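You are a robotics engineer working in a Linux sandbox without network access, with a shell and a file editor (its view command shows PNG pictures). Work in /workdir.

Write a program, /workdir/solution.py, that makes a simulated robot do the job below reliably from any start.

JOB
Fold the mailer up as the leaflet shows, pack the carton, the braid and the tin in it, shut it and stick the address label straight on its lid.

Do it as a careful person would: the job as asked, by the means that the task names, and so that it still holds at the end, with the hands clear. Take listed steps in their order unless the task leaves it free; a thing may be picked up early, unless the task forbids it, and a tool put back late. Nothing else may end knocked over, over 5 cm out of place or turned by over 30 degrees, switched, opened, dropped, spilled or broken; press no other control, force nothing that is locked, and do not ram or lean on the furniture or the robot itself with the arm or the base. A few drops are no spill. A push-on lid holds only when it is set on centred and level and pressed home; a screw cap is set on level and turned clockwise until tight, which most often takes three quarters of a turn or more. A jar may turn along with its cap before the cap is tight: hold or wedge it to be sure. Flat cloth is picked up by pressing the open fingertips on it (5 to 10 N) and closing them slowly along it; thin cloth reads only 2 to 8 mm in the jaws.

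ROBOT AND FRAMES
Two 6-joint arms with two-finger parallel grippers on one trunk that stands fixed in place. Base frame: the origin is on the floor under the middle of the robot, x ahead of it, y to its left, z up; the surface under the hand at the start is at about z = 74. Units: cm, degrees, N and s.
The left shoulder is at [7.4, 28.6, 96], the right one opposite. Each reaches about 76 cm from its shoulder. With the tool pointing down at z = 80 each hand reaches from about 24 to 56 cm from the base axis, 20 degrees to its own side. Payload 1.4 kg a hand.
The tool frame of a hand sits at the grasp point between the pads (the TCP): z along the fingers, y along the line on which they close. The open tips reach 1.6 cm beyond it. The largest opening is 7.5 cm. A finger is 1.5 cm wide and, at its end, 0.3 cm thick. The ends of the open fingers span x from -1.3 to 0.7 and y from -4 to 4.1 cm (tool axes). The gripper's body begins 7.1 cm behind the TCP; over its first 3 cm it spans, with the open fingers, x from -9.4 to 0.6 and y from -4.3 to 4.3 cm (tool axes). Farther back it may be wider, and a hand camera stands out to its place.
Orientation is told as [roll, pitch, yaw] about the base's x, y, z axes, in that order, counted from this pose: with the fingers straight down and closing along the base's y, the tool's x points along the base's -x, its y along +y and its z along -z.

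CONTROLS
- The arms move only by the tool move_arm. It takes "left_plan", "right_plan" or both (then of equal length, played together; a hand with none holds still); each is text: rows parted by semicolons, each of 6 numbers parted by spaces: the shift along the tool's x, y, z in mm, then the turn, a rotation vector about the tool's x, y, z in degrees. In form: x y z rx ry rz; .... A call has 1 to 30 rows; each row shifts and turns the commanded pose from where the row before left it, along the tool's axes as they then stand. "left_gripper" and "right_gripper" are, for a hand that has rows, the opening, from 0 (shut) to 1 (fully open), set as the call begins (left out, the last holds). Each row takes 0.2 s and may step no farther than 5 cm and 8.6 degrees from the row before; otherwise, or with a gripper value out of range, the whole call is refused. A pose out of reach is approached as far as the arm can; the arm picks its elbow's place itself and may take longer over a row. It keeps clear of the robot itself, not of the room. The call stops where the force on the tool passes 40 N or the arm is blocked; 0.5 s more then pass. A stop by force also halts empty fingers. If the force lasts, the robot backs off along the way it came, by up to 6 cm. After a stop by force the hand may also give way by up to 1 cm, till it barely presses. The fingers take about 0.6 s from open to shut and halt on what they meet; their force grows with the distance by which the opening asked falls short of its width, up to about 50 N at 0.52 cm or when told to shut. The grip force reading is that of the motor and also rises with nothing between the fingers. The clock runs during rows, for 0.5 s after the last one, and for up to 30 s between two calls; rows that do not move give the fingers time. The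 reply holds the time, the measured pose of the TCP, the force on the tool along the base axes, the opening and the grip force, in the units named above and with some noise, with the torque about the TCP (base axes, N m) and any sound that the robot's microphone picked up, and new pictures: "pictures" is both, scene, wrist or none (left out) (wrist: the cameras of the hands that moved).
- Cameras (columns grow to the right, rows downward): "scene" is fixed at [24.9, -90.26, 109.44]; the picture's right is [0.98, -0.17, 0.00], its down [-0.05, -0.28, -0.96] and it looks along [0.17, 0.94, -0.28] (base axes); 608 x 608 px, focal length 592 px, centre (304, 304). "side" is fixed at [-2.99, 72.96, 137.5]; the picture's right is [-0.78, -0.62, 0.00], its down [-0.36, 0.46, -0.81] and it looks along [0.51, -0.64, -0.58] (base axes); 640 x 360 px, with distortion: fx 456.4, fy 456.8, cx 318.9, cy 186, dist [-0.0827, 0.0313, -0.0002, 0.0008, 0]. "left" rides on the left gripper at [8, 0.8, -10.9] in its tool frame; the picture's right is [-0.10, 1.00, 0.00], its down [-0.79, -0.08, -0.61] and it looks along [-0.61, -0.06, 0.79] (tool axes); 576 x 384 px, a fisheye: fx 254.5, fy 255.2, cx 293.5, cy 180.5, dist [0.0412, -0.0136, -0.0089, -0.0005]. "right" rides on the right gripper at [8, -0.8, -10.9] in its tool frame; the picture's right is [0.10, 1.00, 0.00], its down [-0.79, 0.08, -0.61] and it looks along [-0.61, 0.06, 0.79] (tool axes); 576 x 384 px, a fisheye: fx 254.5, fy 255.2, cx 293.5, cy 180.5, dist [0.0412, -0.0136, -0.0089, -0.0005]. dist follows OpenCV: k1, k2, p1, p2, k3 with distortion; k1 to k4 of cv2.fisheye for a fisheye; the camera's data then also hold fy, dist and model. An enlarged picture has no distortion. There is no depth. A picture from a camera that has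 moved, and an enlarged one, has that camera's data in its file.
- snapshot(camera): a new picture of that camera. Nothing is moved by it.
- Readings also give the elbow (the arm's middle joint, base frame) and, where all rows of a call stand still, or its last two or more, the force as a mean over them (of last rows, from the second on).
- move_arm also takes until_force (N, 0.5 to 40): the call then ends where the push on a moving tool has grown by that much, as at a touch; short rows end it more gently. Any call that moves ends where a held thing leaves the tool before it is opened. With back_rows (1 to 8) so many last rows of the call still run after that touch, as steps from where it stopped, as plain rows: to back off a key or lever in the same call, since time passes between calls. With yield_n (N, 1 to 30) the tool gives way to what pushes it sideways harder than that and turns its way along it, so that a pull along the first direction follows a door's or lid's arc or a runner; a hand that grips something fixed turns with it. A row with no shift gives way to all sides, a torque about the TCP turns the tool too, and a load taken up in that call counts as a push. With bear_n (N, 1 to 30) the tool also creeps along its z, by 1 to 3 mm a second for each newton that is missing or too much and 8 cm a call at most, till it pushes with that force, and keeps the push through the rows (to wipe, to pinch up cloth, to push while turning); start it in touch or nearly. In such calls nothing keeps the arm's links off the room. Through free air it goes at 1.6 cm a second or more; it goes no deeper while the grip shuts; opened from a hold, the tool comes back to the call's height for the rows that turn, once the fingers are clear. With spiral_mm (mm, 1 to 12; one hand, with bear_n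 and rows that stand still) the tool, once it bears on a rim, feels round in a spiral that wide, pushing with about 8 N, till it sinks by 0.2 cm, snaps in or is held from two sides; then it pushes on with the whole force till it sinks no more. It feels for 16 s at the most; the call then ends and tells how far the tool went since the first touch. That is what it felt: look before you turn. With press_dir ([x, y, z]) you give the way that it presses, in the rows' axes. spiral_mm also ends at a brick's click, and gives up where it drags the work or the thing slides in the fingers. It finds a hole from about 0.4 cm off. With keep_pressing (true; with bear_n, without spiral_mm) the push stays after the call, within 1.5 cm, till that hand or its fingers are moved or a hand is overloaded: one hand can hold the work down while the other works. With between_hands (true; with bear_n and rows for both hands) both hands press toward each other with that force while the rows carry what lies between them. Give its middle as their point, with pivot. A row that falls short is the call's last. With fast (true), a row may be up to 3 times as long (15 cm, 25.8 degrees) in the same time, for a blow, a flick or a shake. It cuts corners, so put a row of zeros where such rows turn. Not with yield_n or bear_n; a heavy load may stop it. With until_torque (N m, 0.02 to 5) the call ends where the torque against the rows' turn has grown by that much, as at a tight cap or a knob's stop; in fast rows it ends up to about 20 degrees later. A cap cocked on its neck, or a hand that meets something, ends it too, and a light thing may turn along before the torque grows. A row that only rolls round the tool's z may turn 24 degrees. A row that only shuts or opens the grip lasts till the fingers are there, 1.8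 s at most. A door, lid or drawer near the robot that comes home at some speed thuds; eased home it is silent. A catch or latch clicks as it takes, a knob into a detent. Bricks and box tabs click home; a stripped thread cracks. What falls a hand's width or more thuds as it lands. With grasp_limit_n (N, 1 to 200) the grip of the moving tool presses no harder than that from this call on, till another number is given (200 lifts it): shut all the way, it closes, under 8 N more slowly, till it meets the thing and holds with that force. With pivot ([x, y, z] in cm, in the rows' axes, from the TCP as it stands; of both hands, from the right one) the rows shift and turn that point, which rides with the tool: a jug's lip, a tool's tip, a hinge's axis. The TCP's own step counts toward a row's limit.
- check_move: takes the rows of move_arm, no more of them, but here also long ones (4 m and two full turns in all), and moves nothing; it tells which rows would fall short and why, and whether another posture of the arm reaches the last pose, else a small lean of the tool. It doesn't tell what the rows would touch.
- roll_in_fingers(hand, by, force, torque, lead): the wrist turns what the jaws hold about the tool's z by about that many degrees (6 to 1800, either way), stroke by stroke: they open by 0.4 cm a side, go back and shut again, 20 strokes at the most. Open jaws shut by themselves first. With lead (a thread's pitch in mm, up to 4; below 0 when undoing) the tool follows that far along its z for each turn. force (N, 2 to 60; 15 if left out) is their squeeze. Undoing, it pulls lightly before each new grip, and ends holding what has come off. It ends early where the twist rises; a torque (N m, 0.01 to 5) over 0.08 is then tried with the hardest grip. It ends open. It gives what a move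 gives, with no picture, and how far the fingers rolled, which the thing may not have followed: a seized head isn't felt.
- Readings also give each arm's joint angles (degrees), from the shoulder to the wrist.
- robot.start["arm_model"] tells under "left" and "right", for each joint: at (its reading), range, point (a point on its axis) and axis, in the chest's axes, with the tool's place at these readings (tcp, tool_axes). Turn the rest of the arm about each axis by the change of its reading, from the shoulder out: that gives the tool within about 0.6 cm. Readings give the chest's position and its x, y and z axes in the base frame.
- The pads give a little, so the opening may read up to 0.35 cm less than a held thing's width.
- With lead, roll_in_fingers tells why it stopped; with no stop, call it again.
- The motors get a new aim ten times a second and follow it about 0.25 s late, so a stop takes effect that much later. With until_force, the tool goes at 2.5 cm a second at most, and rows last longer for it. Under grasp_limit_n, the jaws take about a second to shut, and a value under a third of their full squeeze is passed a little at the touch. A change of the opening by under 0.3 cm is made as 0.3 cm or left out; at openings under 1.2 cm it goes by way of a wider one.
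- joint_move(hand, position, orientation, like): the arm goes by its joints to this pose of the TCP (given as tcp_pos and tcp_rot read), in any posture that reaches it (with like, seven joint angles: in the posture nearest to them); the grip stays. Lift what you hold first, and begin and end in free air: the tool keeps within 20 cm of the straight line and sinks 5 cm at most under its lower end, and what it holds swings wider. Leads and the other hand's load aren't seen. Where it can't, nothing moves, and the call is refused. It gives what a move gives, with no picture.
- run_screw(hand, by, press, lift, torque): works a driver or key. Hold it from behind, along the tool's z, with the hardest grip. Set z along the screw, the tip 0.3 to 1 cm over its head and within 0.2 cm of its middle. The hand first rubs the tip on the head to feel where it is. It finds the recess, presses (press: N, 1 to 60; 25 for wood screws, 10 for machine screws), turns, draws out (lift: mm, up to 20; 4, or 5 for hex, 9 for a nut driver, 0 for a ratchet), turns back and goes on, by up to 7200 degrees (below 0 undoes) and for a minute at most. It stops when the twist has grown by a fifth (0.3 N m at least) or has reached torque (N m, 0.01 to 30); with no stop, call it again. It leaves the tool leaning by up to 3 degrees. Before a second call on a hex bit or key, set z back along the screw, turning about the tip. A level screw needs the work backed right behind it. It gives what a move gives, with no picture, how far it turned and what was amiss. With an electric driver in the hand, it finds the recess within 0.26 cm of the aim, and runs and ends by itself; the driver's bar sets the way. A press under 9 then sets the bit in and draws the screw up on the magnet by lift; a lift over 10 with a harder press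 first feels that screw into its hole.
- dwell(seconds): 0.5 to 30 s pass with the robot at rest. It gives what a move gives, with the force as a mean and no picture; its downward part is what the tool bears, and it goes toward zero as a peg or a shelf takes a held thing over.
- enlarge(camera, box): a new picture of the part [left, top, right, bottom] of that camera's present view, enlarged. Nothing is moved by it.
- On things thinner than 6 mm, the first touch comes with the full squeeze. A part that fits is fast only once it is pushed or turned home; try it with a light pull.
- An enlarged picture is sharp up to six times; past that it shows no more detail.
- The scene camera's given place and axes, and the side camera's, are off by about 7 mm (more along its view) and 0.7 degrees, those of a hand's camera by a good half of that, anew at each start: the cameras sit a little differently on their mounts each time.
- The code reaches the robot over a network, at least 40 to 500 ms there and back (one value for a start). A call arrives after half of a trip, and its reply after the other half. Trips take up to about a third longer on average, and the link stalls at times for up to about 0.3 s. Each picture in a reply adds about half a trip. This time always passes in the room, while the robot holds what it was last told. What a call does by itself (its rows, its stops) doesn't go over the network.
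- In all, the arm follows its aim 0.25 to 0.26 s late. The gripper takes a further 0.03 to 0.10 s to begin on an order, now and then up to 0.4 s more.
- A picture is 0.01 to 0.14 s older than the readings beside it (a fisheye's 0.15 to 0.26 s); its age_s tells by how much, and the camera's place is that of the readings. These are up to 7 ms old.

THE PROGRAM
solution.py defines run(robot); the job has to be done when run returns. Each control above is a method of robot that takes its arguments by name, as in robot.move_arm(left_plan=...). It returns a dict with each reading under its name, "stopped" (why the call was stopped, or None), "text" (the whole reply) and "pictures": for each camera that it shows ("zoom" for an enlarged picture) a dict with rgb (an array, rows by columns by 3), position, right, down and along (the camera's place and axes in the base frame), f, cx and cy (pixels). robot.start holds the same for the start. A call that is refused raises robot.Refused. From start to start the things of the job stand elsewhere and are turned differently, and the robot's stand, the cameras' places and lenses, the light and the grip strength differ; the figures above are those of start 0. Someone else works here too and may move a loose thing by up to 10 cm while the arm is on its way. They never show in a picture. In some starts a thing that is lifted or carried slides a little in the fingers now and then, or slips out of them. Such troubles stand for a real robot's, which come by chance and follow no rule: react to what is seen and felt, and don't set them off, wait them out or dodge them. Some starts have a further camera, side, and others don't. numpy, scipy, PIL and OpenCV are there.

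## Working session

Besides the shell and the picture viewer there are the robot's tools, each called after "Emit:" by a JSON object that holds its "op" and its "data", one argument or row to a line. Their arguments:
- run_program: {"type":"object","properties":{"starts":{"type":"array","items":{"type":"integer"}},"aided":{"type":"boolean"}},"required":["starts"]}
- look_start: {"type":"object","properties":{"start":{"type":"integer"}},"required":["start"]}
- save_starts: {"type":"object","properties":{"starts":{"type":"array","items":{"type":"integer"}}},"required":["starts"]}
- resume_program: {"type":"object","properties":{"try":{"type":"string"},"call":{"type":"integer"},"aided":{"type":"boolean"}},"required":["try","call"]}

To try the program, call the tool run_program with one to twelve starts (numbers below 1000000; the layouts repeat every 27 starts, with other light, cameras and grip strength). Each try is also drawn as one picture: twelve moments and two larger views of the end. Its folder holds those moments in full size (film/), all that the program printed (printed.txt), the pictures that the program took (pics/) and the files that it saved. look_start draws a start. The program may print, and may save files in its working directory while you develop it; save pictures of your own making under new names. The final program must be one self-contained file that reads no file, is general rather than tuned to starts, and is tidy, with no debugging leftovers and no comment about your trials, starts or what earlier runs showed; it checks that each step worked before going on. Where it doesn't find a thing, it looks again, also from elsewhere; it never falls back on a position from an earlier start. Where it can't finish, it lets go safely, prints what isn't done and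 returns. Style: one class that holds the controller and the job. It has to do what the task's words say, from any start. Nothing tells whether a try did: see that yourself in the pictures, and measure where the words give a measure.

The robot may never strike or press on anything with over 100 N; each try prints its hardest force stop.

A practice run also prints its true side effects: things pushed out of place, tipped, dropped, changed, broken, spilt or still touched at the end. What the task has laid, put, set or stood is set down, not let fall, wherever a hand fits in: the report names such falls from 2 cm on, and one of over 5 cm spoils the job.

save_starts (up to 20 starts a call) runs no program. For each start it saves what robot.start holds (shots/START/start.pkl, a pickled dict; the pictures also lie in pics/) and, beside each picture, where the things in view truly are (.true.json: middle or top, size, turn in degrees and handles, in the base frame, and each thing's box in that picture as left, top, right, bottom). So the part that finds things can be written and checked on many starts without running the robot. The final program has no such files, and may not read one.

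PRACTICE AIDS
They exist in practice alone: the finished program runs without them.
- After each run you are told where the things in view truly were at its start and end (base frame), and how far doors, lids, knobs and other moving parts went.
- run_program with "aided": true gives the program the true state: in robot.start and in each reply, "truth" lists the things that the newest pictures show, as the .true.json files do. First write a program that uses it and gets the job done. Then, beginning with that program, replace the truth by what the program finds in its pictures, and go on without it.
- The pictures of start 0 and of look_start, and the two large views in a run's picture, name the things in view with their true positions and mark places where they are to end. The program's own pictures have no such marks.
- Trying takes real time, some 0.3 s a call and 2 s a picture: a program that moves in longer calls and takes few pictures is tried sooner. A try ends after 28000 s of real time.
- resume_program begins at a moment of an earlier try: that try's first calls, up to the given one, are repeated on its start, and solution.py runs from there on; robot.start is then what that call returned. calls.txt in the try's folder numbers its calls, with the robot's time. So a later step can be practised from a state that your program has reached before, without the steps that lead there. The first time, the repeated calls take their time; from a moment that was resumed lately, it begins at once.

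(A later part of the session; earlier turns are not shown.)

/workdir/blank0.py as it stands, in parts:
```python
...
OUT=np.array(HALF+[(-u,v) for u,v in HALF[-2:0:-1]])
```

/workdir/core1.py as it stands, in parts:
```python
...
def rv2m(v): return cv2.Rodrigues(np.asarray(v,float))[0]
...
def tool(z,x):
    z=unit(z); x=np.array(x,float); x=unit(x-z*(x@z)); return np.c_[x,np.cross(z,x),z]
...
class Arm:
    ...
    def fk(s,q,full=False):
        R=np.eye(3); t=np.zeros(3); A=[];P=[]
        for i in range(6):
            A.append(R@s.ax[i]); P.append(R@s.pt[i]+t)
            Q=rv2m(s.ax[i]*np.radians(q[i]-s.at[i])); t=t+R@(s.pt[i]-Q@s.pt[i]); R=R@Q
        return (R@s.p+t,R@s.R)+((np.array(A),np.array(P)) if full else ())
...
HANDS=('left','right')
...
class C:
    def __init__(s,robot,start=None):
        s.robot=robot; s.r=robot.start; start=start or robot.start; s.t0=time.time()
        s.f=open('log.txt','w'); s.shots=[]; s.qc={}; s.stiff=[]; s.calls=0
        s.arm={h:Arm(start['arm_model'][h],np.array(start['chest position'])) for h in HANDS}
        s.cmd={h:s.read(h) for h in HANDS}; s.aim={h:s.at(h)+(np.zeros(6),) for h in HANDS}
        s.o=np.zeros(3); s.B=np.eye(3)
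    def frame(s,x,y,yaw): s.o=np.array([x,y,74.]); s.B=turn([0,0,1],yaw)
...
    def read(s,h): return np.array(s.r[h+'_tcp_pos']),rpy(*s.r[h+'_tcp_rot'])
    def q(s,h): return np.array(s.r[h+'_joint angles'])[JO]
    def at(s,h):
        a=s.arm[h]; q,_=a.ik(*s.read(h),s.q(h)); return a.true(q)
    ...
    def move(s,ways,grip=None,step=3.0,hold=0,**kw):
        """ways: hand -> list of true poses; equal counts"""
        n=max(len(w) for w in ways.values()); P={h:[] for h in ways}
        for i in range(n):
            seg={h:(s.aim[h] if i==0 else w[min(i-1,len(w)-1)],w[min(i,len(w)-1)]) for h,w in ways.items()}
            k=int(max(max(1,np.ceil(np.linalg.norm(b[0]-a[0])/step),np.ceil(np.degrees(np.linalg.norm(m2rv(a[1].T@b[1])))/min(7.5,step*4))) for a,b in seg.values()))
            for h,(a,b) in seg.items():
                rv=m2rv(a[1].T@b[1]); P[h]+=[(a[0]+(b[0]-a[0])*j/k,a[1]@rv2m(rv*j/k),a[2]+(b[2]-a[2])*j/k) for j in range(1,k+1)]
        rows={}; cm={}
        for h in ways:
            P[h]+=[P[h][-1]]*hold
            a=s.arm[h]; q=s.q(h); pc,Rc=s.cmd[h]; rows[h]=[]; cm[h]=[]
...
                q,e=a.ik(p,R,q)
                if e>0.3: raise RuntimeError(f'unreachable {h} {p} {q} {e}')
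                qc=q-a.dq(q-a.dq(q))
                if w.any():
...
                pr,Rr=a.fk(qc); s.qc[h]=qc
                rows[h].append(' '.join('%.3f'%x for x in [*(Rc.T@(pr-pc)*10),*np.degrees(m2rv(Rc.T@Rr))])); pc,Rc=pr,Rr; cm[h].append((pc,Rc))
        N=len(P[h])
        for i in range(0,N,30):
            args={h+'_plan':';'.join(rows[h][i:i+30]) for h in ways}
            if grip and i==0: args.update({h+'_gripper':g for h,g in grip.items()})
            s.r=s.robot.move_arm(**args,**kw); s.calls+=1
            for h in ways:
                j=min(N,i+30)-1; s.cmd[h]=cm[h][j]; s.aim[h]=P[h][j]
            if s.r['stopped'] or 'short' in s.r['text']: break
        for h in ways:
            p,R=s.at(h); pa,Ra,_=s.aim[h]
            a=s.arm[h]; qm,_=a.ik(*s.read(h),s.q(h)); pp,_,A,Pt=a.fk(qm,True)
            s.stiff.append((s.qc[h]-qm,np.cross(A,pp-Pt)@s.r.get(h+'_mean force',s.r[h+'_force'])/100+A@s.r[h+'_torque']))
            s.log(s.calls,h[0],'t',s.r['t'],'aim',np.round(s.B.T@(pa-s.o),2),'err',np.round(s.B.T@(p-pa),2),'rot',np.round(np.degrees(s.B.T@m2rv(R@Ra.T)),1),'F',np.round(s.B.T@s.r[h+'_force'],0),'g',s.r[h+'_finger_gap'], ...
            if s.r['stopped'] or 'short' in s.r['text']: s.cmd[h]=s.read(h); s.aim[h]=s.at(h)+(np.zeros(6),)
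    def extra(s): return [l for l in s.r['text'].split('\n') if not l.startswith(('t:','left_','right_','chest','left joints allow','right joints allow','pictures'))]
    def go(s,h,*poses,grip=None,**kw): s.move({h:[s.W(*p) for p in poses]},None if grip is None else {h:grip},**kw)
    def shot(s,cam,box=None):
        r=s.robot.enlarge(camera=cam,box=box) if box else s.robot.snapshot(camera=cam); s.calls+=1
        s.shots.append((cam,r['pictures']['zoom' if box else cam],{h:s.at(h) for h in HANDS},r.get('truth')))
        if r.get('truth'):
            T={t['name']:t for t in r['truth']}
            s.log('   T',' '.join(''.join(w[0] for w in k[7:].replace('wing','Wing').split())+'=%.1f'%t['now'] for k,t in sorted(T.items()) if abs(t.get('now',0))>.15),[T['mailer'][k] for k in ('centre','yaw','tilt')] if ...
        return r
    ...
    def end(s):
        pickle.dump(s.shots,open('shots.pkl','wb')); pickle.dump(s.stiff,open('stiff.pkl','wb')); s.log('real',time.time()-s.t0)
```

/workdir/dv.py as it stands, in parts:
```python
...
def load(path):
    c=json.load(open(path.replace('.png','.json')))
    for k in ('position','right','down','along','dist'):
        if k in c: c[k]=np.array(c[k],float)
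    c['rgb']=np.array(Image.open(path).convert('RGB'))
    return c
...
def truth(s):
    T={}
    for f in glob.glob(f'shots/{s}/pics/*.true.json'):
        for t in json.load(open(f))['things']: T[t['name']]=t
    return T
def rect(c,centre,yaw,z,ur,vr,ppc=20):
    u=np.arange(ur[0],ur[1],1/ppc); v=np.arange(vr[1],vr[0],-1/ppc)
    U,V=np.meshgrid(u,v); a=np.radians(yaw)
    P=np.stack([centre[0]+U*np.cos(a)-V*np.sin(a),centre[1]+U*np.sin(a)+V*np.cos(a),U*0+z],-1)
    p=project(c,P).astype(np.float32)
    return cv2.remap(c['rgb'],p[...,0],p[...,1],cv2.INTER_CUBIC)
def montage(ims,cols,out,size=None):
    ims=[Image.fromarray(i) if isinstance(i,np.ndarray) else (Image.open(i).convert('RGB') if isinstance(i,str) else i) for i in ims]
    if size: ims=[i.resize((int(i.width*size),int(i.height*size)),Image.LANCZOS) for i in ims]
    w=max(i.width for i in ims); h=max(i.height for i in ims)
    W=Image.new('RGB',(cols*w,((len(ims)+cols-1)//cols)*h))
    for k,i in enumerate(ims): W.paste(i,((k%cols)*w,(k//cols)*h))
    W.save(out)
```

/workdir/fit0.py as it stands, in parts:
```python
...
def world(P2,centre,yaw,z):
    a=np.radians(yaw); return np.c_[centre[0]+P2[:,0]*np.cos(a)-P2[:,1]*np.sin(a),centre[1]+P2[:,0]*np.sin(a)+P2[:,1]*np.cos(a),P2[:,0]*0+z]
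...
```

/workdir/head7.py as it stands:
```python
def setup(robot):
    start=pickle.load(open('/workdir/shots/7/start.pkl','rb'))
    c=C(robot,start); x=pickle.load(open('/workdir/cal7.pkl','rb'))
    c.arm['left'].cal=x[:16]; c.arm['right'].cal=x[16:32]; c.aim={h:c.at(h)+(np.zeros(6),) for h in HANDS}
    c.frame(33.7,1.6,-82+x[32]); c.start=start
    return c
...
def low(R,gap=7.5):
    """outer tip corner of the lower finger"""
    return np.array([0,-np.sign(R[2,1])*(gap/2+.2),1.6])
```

```bash
cd /workdir && cat blank0.py fit0.py dv.py show.py && tail -60 solution.py
```

```text
import numpy as np
# half outline (u>=0) from the front notch round to the tuck's middle
HALF=[(0,-11.35),(0.55,-11.5),(0.95,-11.85),(1.1,-12.4),(8.98,-12.4),(8.98,-12.2),(11.0,-12.15),(13.65,-10.7),(13.65,-5.7),(13.4,-5.45),(9.3,-5.45),(9.3,-5.3),
(16.64,-5.3),(16.64,-4.9),(17.3,-4.9),(24.3,-4.65),(24.3,-0.9),(24.6,-0.8),(24.6,0.8),(24.3,0.9),(24.3,4.65),(17.3,4.9),(16.64,4.9),(16.64,5.3),(9.3,5.3),(9.3,5.45),
(13.4,5.45),(13.65,5.7),(13.65,10.7),(11.0,12.15),(8.98,12.2),(8.98,12.41),(8.2,12.41),(8.2,12.6),(9.6,12.85),(11,13.5),(12.7,14.9),(14.45,16.8),(14.45,19.5),(8.2,21.5),(8.2,22.33),(7.7,22.33),(7.7,27),(7.45,28),(6.7,28.75),(5.7,29),(0,29)]
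OUT=np.array(HALF+[(-u,v) for u,v in HALF[-2:0:-1]])
from dv import *
from blank0 import *
from scipy.spatial.transform import Rotation as Rot
from scipy import ndimage as ndi
def cardness(rgb):
    f=rgb.astype(np.float32); return (f[...,0]-f[...,2])/(f.sum(-1)+60)
def samples(out,step=0.5):
    P=[];N=[];I=[]
    for i in range(len(out)):
        a,b=out[i],out[(i+1)%len(out)]; L=np.linalg.norm(b-a)
        if L<0.9: continue
        mid=(a+b)/2
        if abs(abs(mid[1])-5.38)<0.2 and abs(mid[0])<14 and abs(a[1]-b[1])<.3 and abs(mid[0])<12.5: continue
        n=max(1,int(L/step)); t=(b-a)/L
        for k in range(n):
            p=a+(b-a)*(k+.5)/n
            if abs(abs(p[1])-5.38)<0.2 and abs(p[0])<14: continue
            P.append(p); N.append([t[1],-t[0]]); I.append((i,(k+.5)/n))
    return np.array(P),np.array(N),np.array(I)
def moved(c,x):
    d=dict(c); R=Rot.from_rotvec(x[3:6]).as_matrix()
    d['position']=c['position']+x[:3]
    for k in ('right','down','along'): d[k]=R@c[k]
    return d
def measure(c,card,lum,P,N,L,thr):
    p=project(c,P); n=project(c,P+0.05*N)-p
    T=np.c_[-N[:,1],N[:,0],N[:,2]]; t=project(c,P+0.05*T)-p; t/=np.linalg.norm(t,axis=1)[:,None]
    nn=np.c_[t[:,1],-t[:,0]]; nn*=np.sign((nn*n).sum(1))[:,None]
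    s=np.arange(-L-4,L+4.01,0.5)
    X=(p[:,None,:]+s[None,:,None]*nn[:,None,:]).astype(np.float32)
    v=cv2.remap(card,X[...,0],X[...,1],cv2.INTER_LINEAR,borderValue=np.nan); l=cv2.remap(lum,X[...,0],X[...,1],cv2.INTER_LINEAR)
    v=np.nan_to_num(v,nan=-1); bad=v<-.9
    k=np.r_[np.ones(5),0,-np.ones(5)]/5
    g=ndi.correlate1d(v,k,axis=1); g[ndi.maximum_filter1d(bad,13,axis=1)]=0
    g[:,:8]=0; g[:,-8:]=0
    j=np.argmax(g*(1-0.3*(s/(L+1))**2),1); r=np.arange(len(p)); j=np.clip(j,1,len(s)-9)
    a,b,cc=g[r,j-1],g[r,j],g[r,j+1]; off=np.clip(0.5*(a-cc)/(a-2*b+cc-1e-9),-1,1)
    ok=(b>thr)&(l[r,j+8]>0.55*l[r,j-8])
    return p+(s[j]+0.5*off)[:,None]*nn,nn,ok
def fit(c,P,N,prior=(1,0.06)):
    card=cv2.GaussianBlur(cardness(c['rgb']),(0,0),0.7); lum=c['rgb'].astype(np.float32).mean(-1)
    x=np.zeros(6); W=np.r_[[1/prior[0]]*3,[1/prior[1]]*3]
    for L in (30,30,20,12,8,4,3,3):
        q,nn,ok=measure(moved(c,x),card,lum,P,N,L,0.06)
        if ok.sum()<10: return x,q,nn,ok,99
        for it in range(4):
            f=lambda x:((project(moved(c,x),P[ok])-q[ok])*nn[ok]).sum(1)
            r=f(x); J=np.array([(f(x+1e-5*e)-r)/1e-5 for e in np.eye(6)]).T
            sg=max(0.5,L/6); w=1/(1+(r/sg)**2)/sg**2
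            x=x-np.linalg.solve((J.T*w)@J+np.diag(W**2),(J.T*w)@r+W**2*x)
    return x,q,nn,ok,np.median(np.abs(f(x)))
def world(P2,centre,yaw,z):
    a=np.radians(yaw); return np.c_[centre[0]+P2[:,0]*np.cos(a)-P2[:,1]*np.sin(a),centre[1]+P2[:,0]*np.sin(a)+P2[:,1]*np.cos(a),P2[:,0]*0+z]
if __name__=='__main__':
    st,recs=pickle.load(open('runs/006_start7/recs.pkl','rb'))
    P2,N2,I=samples(OUT); P=world(P2,(33.7,1.6),-82,74.3); N=world(N2,(0,0),-82,0)
    ims=[]; acc=None; res=[]
    for h,m,r in recs:
        c=r['pictures'][h]
        x,q,nn,ok,e=fit(c,P,N); res.append((x,ok.sum(),e))
        print(h,np.round(x[:3],2),np.round(np.degrees(x[3:]),1),ok.sum(),round(e,2))
        im=rect(moved(c,x),(33.7,1.6),-82,74.3,(-27,27),(-15,31),25).astype(np.float32)
        ims.append(im.astype(np.uint8)[::2,::2] if 0 else im.astype(np.uint8))
    med=np.zeros_like(ims[0])
    for y in range(0,med.shape[0],50):
        S=np.array([i[y:y+50] for i in ims]).astype(np.float32); w=(S.mean(-1)>70)[...,None]
        med[y:y+50]=(S*w).sum(0)/(w.sum(0)+1e-3)
    cv2.polylines(med,[np.round(np.c_[(OUT[:,0]+27)*25,(31-OUT[:,1])*25]*16).astype(np.int32)],True,(0,255,0),1,cv2.LINE_AA,4)
    Image.fromarray(med).save('v/m.png')
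"""dev helpers"""
import json,glob,pickle,numpy as np,cv2
from PIL import Image
def load(path):
    c=json.load(open(path.replace('.png','.json')))
    for k in ('position','right','down','along','dist'):
        if k in c: c[k]=np.array(c[k],float)
    c['rgb']=np.array(Image.open(path).convert('RGB'))
    return c
def project(c,P):
    P=np.asarray(P,float); R=np.array([c['right'],c['down'],c['along']])
    q=(P-c['position'])@R.T
    fy=c.get('fy',c['f']); m=c.get('model')
    x,y,z=q[...,0],q[...,1],q[...,2]
    if m=='fisheye':
        r=np.hypot(x,y)+1e-12; th=np.arctan2(r,z); k=c['dist']; t2=th*th
        s=th*(1+t2*(k[0]+t2*(k[1]+t2*(k[2]+t2*k[3]))))/r
        a,b=x*s,y*s
    else:
        a,b=x/z,y/z
        if m=='radial':
            k=c['dist']; r2=a*a+b*b; g=1+r2*(k[0]+r2*(k[1]+r2*k[4]))
            a,b=a*g+2*k[2]*a*b+k[3]*(r2+2*a*a), b*g+k[2]*(r2+2*b*b)+2*k[3]*a*b
    return np.stack([a*c['f']+c['cx'],b*fy+c['cy']],-1)
def truth(s):
    T={}
    for f in glob.glob(f'shots/{s}/pics/*.true.json'):
        for t in json.load(open(f))['things']: T[t['name']]=t
    return T
def rect(c,centre,yaw,z,ur,vr,ppc=20):
    u=np.arange(ur[0],ur[1],1/ppc); v=np.arange(vr[1],vr[0],-1/ppc)
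    U,V=np.meshgrid(u,v); a=np.radians(yaw)
    P=np.stack([centre[0]+U*np.cos(a)-V*np.sin(a),centre[1]+U*np.sin(a)+V*np.cos(a),U*0+z],-1)
    p=project(c,P).astype(np.float32)
    return cv2.remap(c['rgb'],p[...,0],p[...,1],cv2.INTER_CUBIC)
def montage(ims,cols,out,size=None):
    ims=[Image.fromarray(i) if isinstance(i,np.ndarray) else (Image.open(i).convert('RGB') if isinstance(i,str) else i) for i in ims]
    if size: ims=[i.resize((int(i.width*size),int(i.height*size)),Image.LANCZOS) for i in ims]
    w=max(i.width for i in ims); h=max(i.height for i in ims)
    W=Image.new('RGB',(cols*w,((len(ims)+cols-1)//cols)*h))
    for k,i in enumerate(ims): W.paste(i,((k%cols)*w,(k//cols)*h))
    W.save(out)
#!/usr/bin/env python3
"""show.py [run] cols size idx...  : montage of the last run's pictures"""
import sys,glob,os
from dv import *
a=sys.argv[1:]
run=sorted(glob.glob('runs/*'))[-1]
if a and a[0].startswith('r'): run=glob.glob('runs/%03d_*'%int(a.pop(0)[1:]))[0]
f=[x for x in sorted(glob.glob(run+'/pics/*.png')) if not os.path.basename(x).startswith('000')]
cols=int(a[0]); size=float(a[1]); 
if len(a)>2:
    g=[]
    for s in a[2:]:
        g+= f[slice(*[int(t) if t else None for t in s.split(':')])] if ':' in s else [f[int(s)]]
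    f=g
ims=[]
for x in f:
    im=np.array(Image.open(x).convert('RGB')); im=(255*(im/255.)**0.8).astype(np.uint8); k=size*576/max(im.shape[:2]) 
    im=cv2.resize(im,None,fx=k,fy=k,interpolation=cv2.INTER_AREA); cv2.putText(im,os.path.basename(x)[:-4],(3,14),0,.45,(0,255,255)); ims.append(im)
montage(ims,cols,'v/m.png')
            args={h+'_plan':';'.join(rows[h][i:i+30]) for h in ways}
            if grip and i==0: args.update({h+'_gripper':g for h,g in grip.items()})
            s.r=s.robot.move_arm(**args,**kw); s.calls+=1
            for h in ways:
                j=min(N,i+30)-1; s.cmd[h]=cm[h][j]; s.aim[h]=P[h][j]
            if s.r['stopped'] or 'short' in s.r['text']: break
        for h in ways:
            p,R=s.at(h); pa,Ra=s.aim[h]
            a=s.arm[h]; qm,_=a.ik(*s.read(h),s.q(h)); pp,_,A,Pt=a.fk(qm,True)
            s.stiff.append((s.qc[h]-qm,np.cross(A,pp-Pt)@s.r.get(h+'_mean force',s.r[h+'_force'])/100+A@s.r[h+'_torque']))
            s.log(s.calls,h[0],'t',s.r['t'],'aim',np.round(s.B.T@(pa-s.o),2),'err',np.round(s.B.T@(p-pa),2),'rot',np.round(np.degrees(s.B.T@m2rv(R@Ra.T)),1),'F',np.round(s.B.T@s.r[h+'_force'],0),'g',s.r[h+'_finger_gap'],s.r['stopped'] or '',s.extra() or '')
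            if s.r['stopped'] or 'short' in s.r['text']: s.cmd[h]=s.read(h); s.aim[h]=s.at(h)
    def extra(s): return [l for l in s.r['text'].split('\n') if not l.startswith(('t:','left_','right_','chest','left joints allow','right joints allow','pictures'))]
    def go(s,h,*poses,grip=None,**kw): s.move({h:[s.W(*p) for p in poses]},None if grip is None else {h:grip},**kw)
    def shot(s,cam,box=None):
        r=s.robot.enlarge(camera=cam,box=box) if box else s.robot.snapshot(camera=cam); s.calls+=1
        s.shots.append((cam,r['pictures']['zoom' if box else cam],{h:s.at(h) for h in HANDS},r.get('truth')))
        if r.get('truth'):
            T={t['name']:t for t in r['truth']}
            s.log('   T',' '.join(''.join(w[0] for w in k[7:].replace('wing','Wing').split())+'=%.1f'%t['now'] for k,t in sorted(T.items()) if abs(t.get('now',0))>.15),[T['mailer'][k] for k in ('centre','yaw','tilt')] if 'mailer' in T else '')
        return r
    def zoom(s,cam,p,half,start):
        c=start['pictures'][cam]; q=np.array([c['right'],c['down'],c['along']])@(np.array(p)-c['position'])
        x,y=q[:2]/q[2]*c['f']+[c['cx'],c['cy']]; w=half*c['f']/q[2]; H,Wd=c['rgb'].shape[:2]
        wx=w*Wd/H; x=np.clip(x,wx,Wd-wx); y=np.clip(y,w,H-w)
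        return s.shot(cam,[int(x-wx),int(y-w),int(x+wx),int(y+w)])
    def end(s):
        pickle.dump(s.shots,open('shots.pkl','wb')); pickle.dump(s.stiff,open('stiff.pkl','wb')); s.log('real',time.time()-s.t0)
def setup(robot):
    start=pickle.load(open('/workdir/shots/7/start.pkl','rb'))
    c=C(robot,start); x=pickle.load(open('/workdir/cal7.pkl','rb'))
    c.arm['left'].cal=x[:16]; c.arm['right'].cal=x[16:32]; c.aim={h:c.at(h) for h in HANDS}
    c.frame(33.7,1.6,-82+x[32]); c.start=start
    return c
def P(pt,R,tp=(0,0,1.6)): return np.array(pt,float)-R@np.array(tp,float),R
def low(R,gap=7.5):
    """outer tip corner of the lower finger"""
    return np.array([0,-np.sign(R[2,1])*(gap/2+.2),1.6])
def run(robot):
    c=setup(robot)
    Rd=tool([0,0,-1],[0,-1,0])
    c.go('left',P([-10.5,-7,6],Rd))
    c.go('left',P([-10.5,-7,-.8],Rd))
    t=np.radians(15); v=-8.5
    R=tool([-np.sin(t),0,-np.cos(t)],[0,-1,0]); tp=low(R,7.5)
    def arc(a,r): return P([9+r*np.cos(np.radians(a)),v,.15+r*np.sin(np.radians(a))],R,tp)
    c.go('right',P([14.3,v,4],R,tp))
    c.go('right',P([14.3,v,1],R,tp),P([14.3,v,0],R,tp),hold=3,lean=(tp,[0,0,-6]))
    c.go('right',P([13.85,v,0],R,tp),hold=2,lean=(tp,[-3,0,-2]))
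    c.go('right',P([13.85,v,0],R,tp),hold=2,lean=(tp,[-7,0,-1]))
    c.go('right',P([13.85,v,.3],R,tp),hold=1,step=.15,lean=(tp,[-7,0,1]))
    c.go('right',arc(15,4.85),step=.3,lean=(tp,[-7,0,0])); c.shot('right')
    c.go('right',*[arc(a,3.4) for a in range(25,56,10)],step=.5)
    c.shot('right')
    c.go('right',arc(15,3.8)); c.shot('right')
    for top in (75,100,130,160):
        c.go('right',*[arc(a,3.4) for a in range(40,top+1,15)],hold=2,step=1.5); c.shot('right')
        c.go('right',*[arc(a,3.6) for a in range(top,20,-25)],arc(15,3.8)); c.shot('right')
    robot.dwell(seconds=10); c.shot('right')
    c.end()
```

View /workdir/start0/pics/000_scene.png

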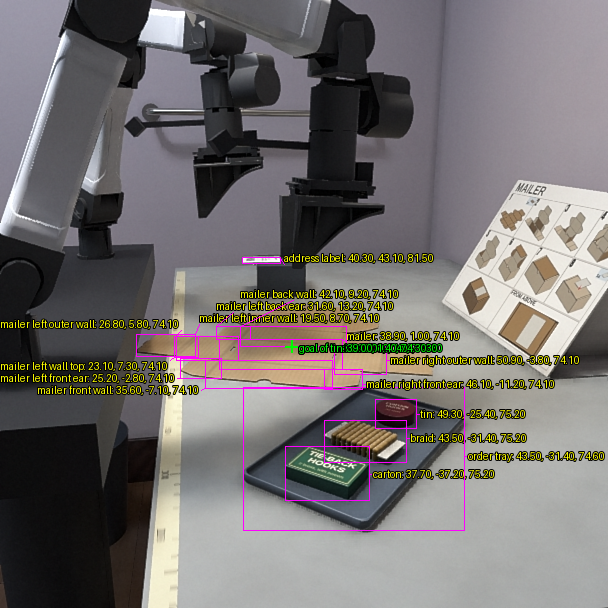

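```bash
cd /workdir && python3 - <<'E'
s=open('core1.py').read()
s=s.replace("KP=np.array([80,80,80,10,10,10.])","KP=np.array([200,250,200,18,14,12.])")
# per-waypoint wrench: waypoint=(p,R) or (p,R,F,tp)
s=s.replace('''    def W(s,p,R): return s.o+s.B@np.array(p,float),s.B@R
''','''    def W(s,p,R,w=np.zeros(6)): return s.o+s.B@np.array(p,float),s.B@R,np.r_[s.B@w[:3],s.B@w[3:]]
''')
s=s.replace("s.aim={h:s.at(h) for h in HANDS}\n        s.o","s.aim={h:s.at(h)+(np.zeros(6),) for h in HANDS}\n        s.o")
s=s.replace("a[1]@rv2m(rv*j/k)) for j","a[1]@rv2m(rv*j/k),a[2]+(b[2]-a[2])*j/k) for j")
s=s.replace("for p,R in P[h]:","for p,R,w in P[h]:")
s=s.replace('''                if lean:
                    _,_,A,Pt=a.fk(q,True); tp,F=lean; qc=qc+np.degrees(np.cross(A,p+R@tp-Pt)@(s.B@F)/100/KP)
''','''                if w.any():
                    _,_,A,Pt=a.fk(q,True); tq=(np.cross(A,p-Pt)@w[:3]+A@w[3:])/100; qc=qc+np.degrees(tq/KP)+np.r_[0,a.cal[12:16],0]*tq
''')
s=s.replace("pa,Ra=s.aim[h]","pa,Ra,_=s.aim[h]").replace("s.aim[h]=s.at(h)\n","s.aim[h]=s.at(h)+(np.zeros(6),)\n").replace(",lean=None","")
open('core1.py','w').write(s)
s=open('head7.py').read()
s=s.replace("c.aim={h:c.at(h) for h in HANDS}","c.aim={h:c.at(h)+(np.zeros(6),) for h in HANDS}")
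s=s.replace("def P(pt,R,tp=(0,0,1.6)): return np.array(pt,float)-R@np.array(tp,float),R","def P(pt,R,tp=(0,0,1.6),F=(0,0,0)):\n    r=R@np.array(tp,float); return np.array(pt,float)-r,R,np.r_[F,np.cross(r,F)]")
open('head7.py','w').write(s)
E
cat core1.py head7.py - > solution.py <<'E'
def ang(c,name,cam='right'):
    r=c.shot(cam)
    return {t['name']:t.get('now') for t in r['truth']}.get('mailer '+name)
def run(robot):
    c=setup(robot)
    Rd=tool([0,0,-1],[0,-1,0])
    c.go('left',P([-10.5,-7,6],Rd))
    c.go('left',P([-10.5,-7,-.8],Rd))
    t=np.radians(15); v=-8.5
    R=tool([-np.sin(t),0,-np.cos(t)],[0,-1,0]); tp=low(R,7.5)
    def arc(a,r,f=0):
        a=np.radians(a); return P([9+r*np.cos(a),v,.0+r*np.sin(a)],R,tp,[-f*np.cos(a),0,-f*np.sin(a)])
    for k in range(3):
        c.go('right',P([14.3,v,4],R,tp))
        c.go('right',P([14.3,v,1],R,tp),P([14.3,v,0],R,tp,[0,0,-8]),hold=3)
        c.go('right',P([13.85,v,0],R,tp,[-5,0,-3]),hold=2)
        c.go('right',P([13.85,v,0],R,tp,[-10,0,-2]),hold=2)
        for a in (4,10,17,24,31,38,45):
            c.go('right',arc(a,4.8,10),step=.2); x=ang(c,'right front ear')
            if x is not None and abs(x)<a-12: break
        else: break
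        c.go('right',P([14.3,v,4],R,tp))
    c.go('right',arc(45,6.5),arc(10,6.5)); c.shot('right')
    c.go('right',arc(10,4.8)); c.shot('right')
    for top in (60,90,120,160):
        c.go('right',*[arc(a,3.6) for a in range(30,top+1,10)],hold=2,step=1.5); c.shot('right')
        c.go('right',*[arc(a,3.8) for a in range(top,20,-25)],arc(15,4.2)); c.shot('right')
    robot.dwell(seconds=10); c.shot('right')
    c.end()
E
```

```text
(no output)
```

Emit:
{"op": "run_program", "data": {
  "starts": [7],
  "aided": true
}}

```text
start 7: the program ran to its end; ended at 49 s after 42 calls; force stops 0; side effects: parcel front is still touched; picture: runs/015_start7/film.png
truly, at the start (base frame, cm): mailer middle [33.7, 1.6, 74.1], turned -82.0 degrees; carton middle [42.6, -32.0, 75.2], turned 92.0 degrees; mailer inside top [34.1, 1.6, 74.3], turned -82.0 degrees; braid middle [34.4, -31.8, 75.2], turned 85.0 degrees; tin middle [26.1, -31.6, 75.2], turned 97.0 degrees; address label middle [36.9, 37.2, 81.5], turned -68.0 degrees; mailer front wall middle [25.0, 0.4, 74.1], turned to -0.0 degrees (shut 90.0, open 0.0); mailer left front ear middle [23.7, 11.6, 74.1], turned to -0.0 degrees (shut 90.0, open 0.0); mailer left outer wall middle [32.0, 14.5, 74.1], turned to -0.0 degrees (shut 90.0, open 0.0); mailer left wall top middle [31.5, 18.4, 74.1], turned to 0.0 degrees (shut 90.0, open 0.0); mailer right front ear middle [26.6, -10.7, 74.1], turned to -0.0 degrees (shut 90.0, open 0.0); mailer right wall top middle [36.0, -15.3, 74.1], turned to 0.0 degrees (shut 90.0, open 0.0); mailer right inner wall middle [36.5, -19.1, 74.1], turned to 0.0 degrees (shut 90.0, open 0.0); mailer back wall middle [42.5, 2.7, 74.1], turned to -0.0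 degrees (shut 90.0, open 0.0); mailer right outer wall middle [35.4, -11.3, 74.1], turned to -0.0 degrees (shut 90.0, open 0.0); mailer left back ear middle [40.8, 13.9, 74.1], turned to 0.0 degrees (shut 90.0, open 0.0)
truly, at the end (base frame, cm): mailer middle [33.7, 1.5, 74.2], turned -82.0 degrees; carton middle [42.6, -32.0, 75.2], turned 92.0 degrees; mailer inside top [34.1, 1.5, 74.3], turned -82.0 degrees; braid middle [34.4, -31.8, 75.2], turned 85.0 degrees; tin middle [26.1, -31.6, 75.2], turned 97.0 degrees; address label middle [36.9, 37.2, 81.5], turned -68.0 degrees; mailer right front ear middle [26.3, -8.8, 76.4], turned to 84.7 degrees (shut 90.0, open 0.0); mailer left front ear middle [23.6, 11.5, 74.2], turned to 0.0 degrees (shut 90.0, open 0.0); mailer left outer wall middle [31.9, 14.4, 74.2], turned to 0.0 degrees (shut 90.0, open 0.0); mailer left wall top middle [31.4, 18.3, 74.2], turned to -0.0 degrees (shut 90.0, open 0.0); mailer right outer wall middle [35.4, -11.4, 74.2], turned to -0.0 degrees (shut 90.0, open 0.0); mailer front wall middle [25.0, 0.3, 74.1], turned to 0.0 degrees (shut 90.0, open 0.0); mailer right wall top middle [35.9, -15.3, 74.2], turned to -0.0 degrees (shut 90.0, open 0.0); mailer left inner wall middle [30.9, 22.2, 74.2], turned to -0.0 degrees (shut 90.0, open 0.0); mailer right inner wall middle [36.4, -19.2, 74.2], turned to -0.0 degrees (shut 90.0, open 0.0); mailer left back ear middle [40.7, 13.8, 74.2], turned to -0.0 degrees (shut 90.0, open 0.0)
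truly, parts that move: mailer front wall turns from 90 (shut) to 0 (open) degrees: -0 at the start, -0 to -0 on the way, 0 at the end; mailer left front ear turns from 90 (shut) to 0 (open) degrees: -0 at the start, -0 to -0 on the way, 0 at the end; mailer left outer wall turns from 90 (shut) to 0 (open) degrees: -0 at the start, -0 to -0 on the way, 0 at the end; mailer left wall top turns from 90 (shut) to 0 (open) degrees: 0 at the start, 0 to 0 on the way, -0 at the end; mailer right front ear turns from 90 (shut) to 0 (open) degrees: -0 at the start, -0 to 161.5 on the way, 84.7 at the end; mailer right wall top turns from 90 (shut) to 0 (open) degrees: 0 at the start, 0 to 0 on the way, -0 at the end; mailer right inner wall turns from 90 (shut) to 0 (open) degrees: 0 at the start, 0 to 0 on the way, -0 at the end; mailer back wall turns from 90 (shut) to 0 (open) degrees: -0 at the start, -0 to -0 on the way, -0 at the end
```

```bash
cd /workdir && cat $(ls -d runs/* | tail -1)/log.txt | cut -c1-170; python3 show.py 4 0.6 0:16
```

```text
1 l t 2.1 aim [-10.5  -7.    7.6] err [-0.18  0.25 -0.01] rot [ 0.1  0.1 -0. ] F [0. 1. 1.] g 7.5  
2 l t 3.3 aim [-10.5  -7.    0.8] err [0.14 0.19 0.99] rot [-0.2 -0.2 -0.2] F [-7.  4. 26.] g 7.45  
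3 r t 5.5 aim [10.9  -8.5   6.57] err [ 0.22 -0.05  0.19] rot [ 0.3 -0.3  0.2] F [1. 0. 2.] g 7.5  
4 r t 7.1 aim [10.9  -8.5   2.57] err [ 0.27  0.   -0.12] rot [ 0.  -0.7  0.1] F [ 0.  3. 18.] g 7.47  
5 r t 8.3 aim [10.45 -8.5   2.57] err [ 0.23 -0.04 -0.04] rot [ 0.  -0.7  0.2] F [ 8. -1. 10.] g 7.5  
6 r t 9.5 aim [10.45 -8.5   2.57] err [-0.44  0.05  0.13] rot [0.1 1.  0.3] F [ 9. -1.  3.] g 7.5  
7 r t 10.4 aim [10.39 -8.5   2.9 ] err [-0.39  0.05  0.14] rot [-0.2  0.9  0.3] F [10. -3. -0.] g 7.5  
   T rfe=3.9 [[33.7, 1.6, 74.2], -82.0, 0]
9 r t 11.7 aim [10.33 -8.5   3.4 ] err [-0.38  0.05 -0.03] rot [0.  0.9 0.4] F [ 9.  0. -2.] g 7.5  
   T rfe=7.7 [[33.7, 1.6, 74.2], -82.0, 0]
11 r t 12.9 aim [10.19 -8.5   3.97] err [-0.36  0.05  0.01] rot [-0.3  0.7  0.5] F [ 8. -0. -3.] g 7.5  
   T rfe=15.1 [[33.7, 1.6, 74.2], -82.0, 0]
13 r t 14.3 aim [ 9.98 -8.5   4.52] err [-0.3   0.01  0.03] rot [-0.3  0.5  0.7] F [ 8.  3. -1.] g 7.5  
   T rfe=22.7 [[33.7, 1.6, 74.2], -82.0, 0]
15 r t 15.6 aim [ 9.71 -8.5   5.04] err [-0.19  0.01 -0.07] rot [-0.2  0.7  0.6] F [ 7. -0.  0.] g 7.5  
   T rfe=28.2 [[33.7, 1.6, 74.2], -82.0, 0]
17 r t 16.8 aim [ 9.38 -8.5   5.52] err [-0.16 -0.02 -0.09] rot [0.  0.4 0.5] F [ 8. -0.  1.] g 7.5  
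   T rfe=34.9 [[33.7, 1.6, 74.2], -82.0, 0]
19 r t 18.1 aim [ 8.99 -8.5   5.96] err [-0.04 -0.06 -0.15] rot [0.2 0.2 0.8] F [5. 1. 1.] g 7.5  
   T rfe=40.6 [[33.7, 1.6, 74.2], -82.0, 0]
21 r t 19.4 aim [12.  -8.5  3.7] err [ 0.16 -0.09  0.06] rot [ 0.1 -0.3 -0.1] F [ 1. -5.  2.] g 7.5  
   T rfe=15.2 [[33.7, 1.6, 74.2], -82.0, 0]
23 r t 20.3 aim [10.33 -8.5   3.4 ] err [ 0.15 -0.19  0.11] rot [-0.2 -0.1  0.2] F [ 1. -3.  2.] g 7.5  
   T rfe=15.2 [[33.7, 1.6, 74.2], -82.0, 0]
25 r t 22.3 aim [ 7.4  -8.5   5.69] err [ 0.99 -0.18 -0.25] rot [-0.5 -2.3  0.3] F [ 3. -1. -0.] g 7.5  
   T rfe=49.3 [[33.7, 1.6, 74.2], -82.0, 0]
27 r t 23.6 aim [ 9.66 -8.5   3.65] err [0.14 0.05 0.24] rot [-0.3 -0.4 -0.3] F [0. 0. 2.] g 7.5  
   T rfe=25.1 [[33.7, 1.5, 74.2], -82.0, 0]
29 r t 26.1 aim [ 5.6  -8.5   6.17] err [ 0.56 -0.05 -0.08] rot [-0.3 -0.8  0.4] F [ 3. -0.  1.] g 7.5  
   T rfe=80.6 [[33.7, 1.5, 74.2], -82.0, 0]
31 r t 27.5 aim [ 9.66 -8.5   3.65] err [-0.    0.26  0.16] rot [ 0.  -0.3 -0.3] F [-0. -0.  2.] g 7.5  
   T rfe=39.7 [[33.7, 1.5, 74.2], -82.0, 0]
33 r t 30.6 aim [ 3.8  -8.5   5.69] err [ 0.42 -0.23 -0.08] rot [ 0.  -0.6  0.2] F [3. 1. 2.] g 7.5  
   T rfe=115.3 [[33.7, 1.5, 74.2], -82.0, 0]
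35 r t 32.2 aim [ 9.66 -8.5   3.65] err [0.02 0.13 0.08] rot [ 0.1 -0.2 -0.3] F [-1. -0.  2.] g 7.5  
   T rfe=59.0 [[33.7, 1.5, 74.2], -82.0, 0]
37 r t 36.1 aim [ 2.22 -8.5   3.8 ] err [ 0.41 -0.07 -0.01] rot [-0.1 -0.3  0.3] F [ 2. -3.  3.] g 7.5  
   T rfe=161.5 [[33.7, 1.5, 74.2], -82.0, 0]
39 r t 38.2 aim [ 9.66 -8.5   3.65] err [0.1  0.02 0.09] rot [ 0.1 -0.2 -0.2] F [-1.  1.  2.] g 7.5  
   T rfe=84.7 [[33.7, 1.5, 74.2], -82.0, 0]
   T rfe=84.7 [[33.7, 1.5, 74.2], -82.0, 0]
real 93.18825697898865
```

View /workdir/v/m.png

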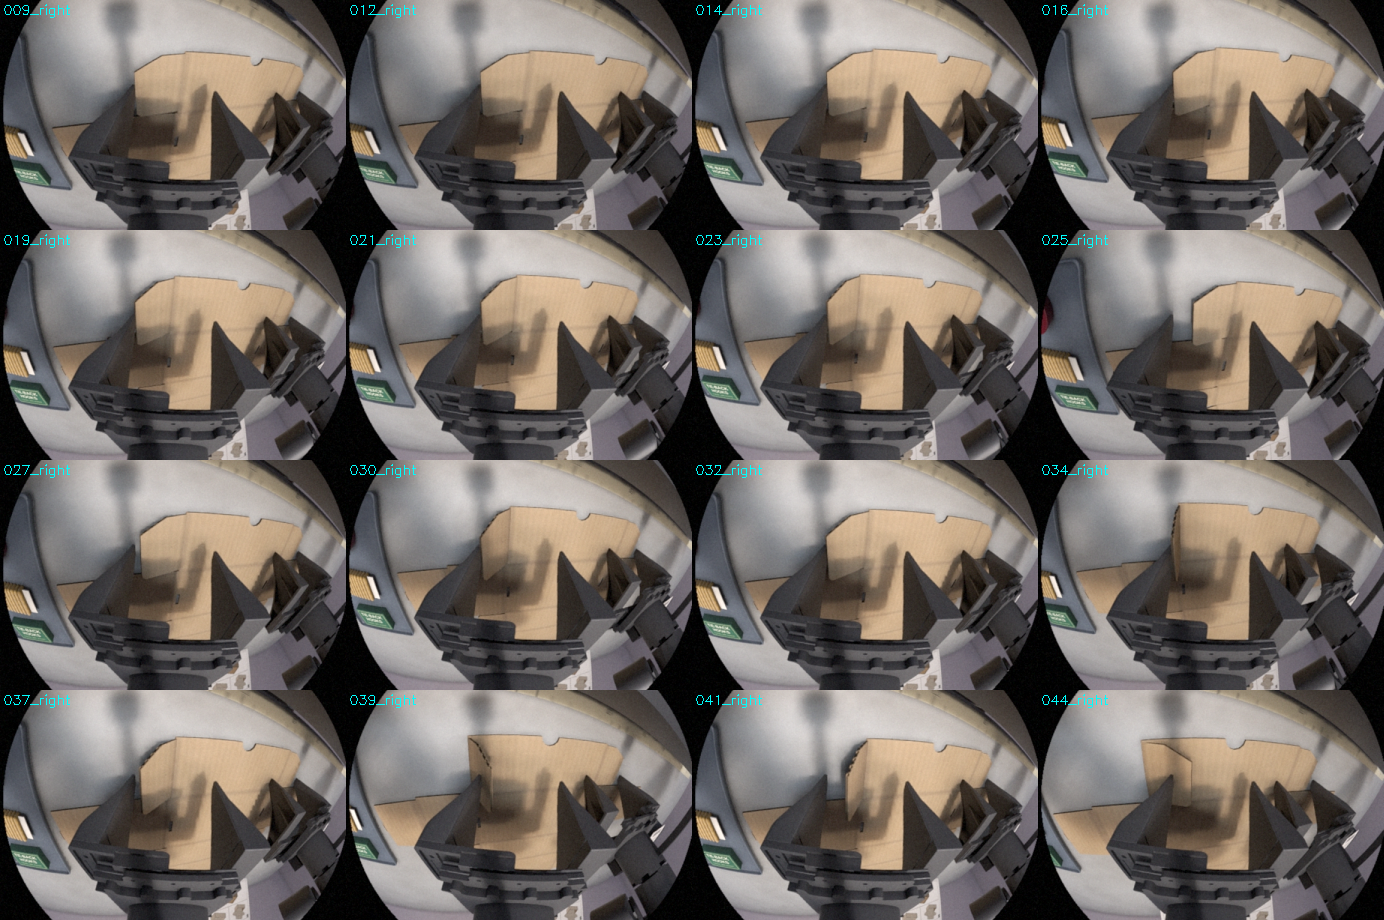

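```bash
cd /workdir
cat > t.py <<'E'
from dv import *
from blank0 import *
from fit0 import world
ims=[]
for s in range(27):
    T=truth(s); c=load(f'shots/{s}/pics/000_scene.png')
    im=rect(c,(0,0),-90,74,(-55,55),(5,95),2.6)
    px=lambda x,y:(int((55-y)*2.6),int((95-x)*2.6))
    for x in (20,30,40,50): cv2.line(im,px(x,55),px(x,-55),(0,255,255) if x==30 else (0,120,255),1)
    cv2.line(im,px(5,0),px(95,0),(0,120,255),1)
    m=T['mailer']; O=world(OUT,m['centre'],m['yaw'],0); cv2.polylines(im,[np.array([px(*p[:2]) for p in O])],True,(255,0,0))
    if 'address label' in T: cv2.circle(im,px(*T['address label']['centre'][:2]),12,(255,255,0),1)
    cv2.putText(im,str(s),(3,14),0,.5,(255,255,0)); ims.append(im)
montage(ims,6,'v/m.png')
E
python3 t.py
```

```text
(no output)
```

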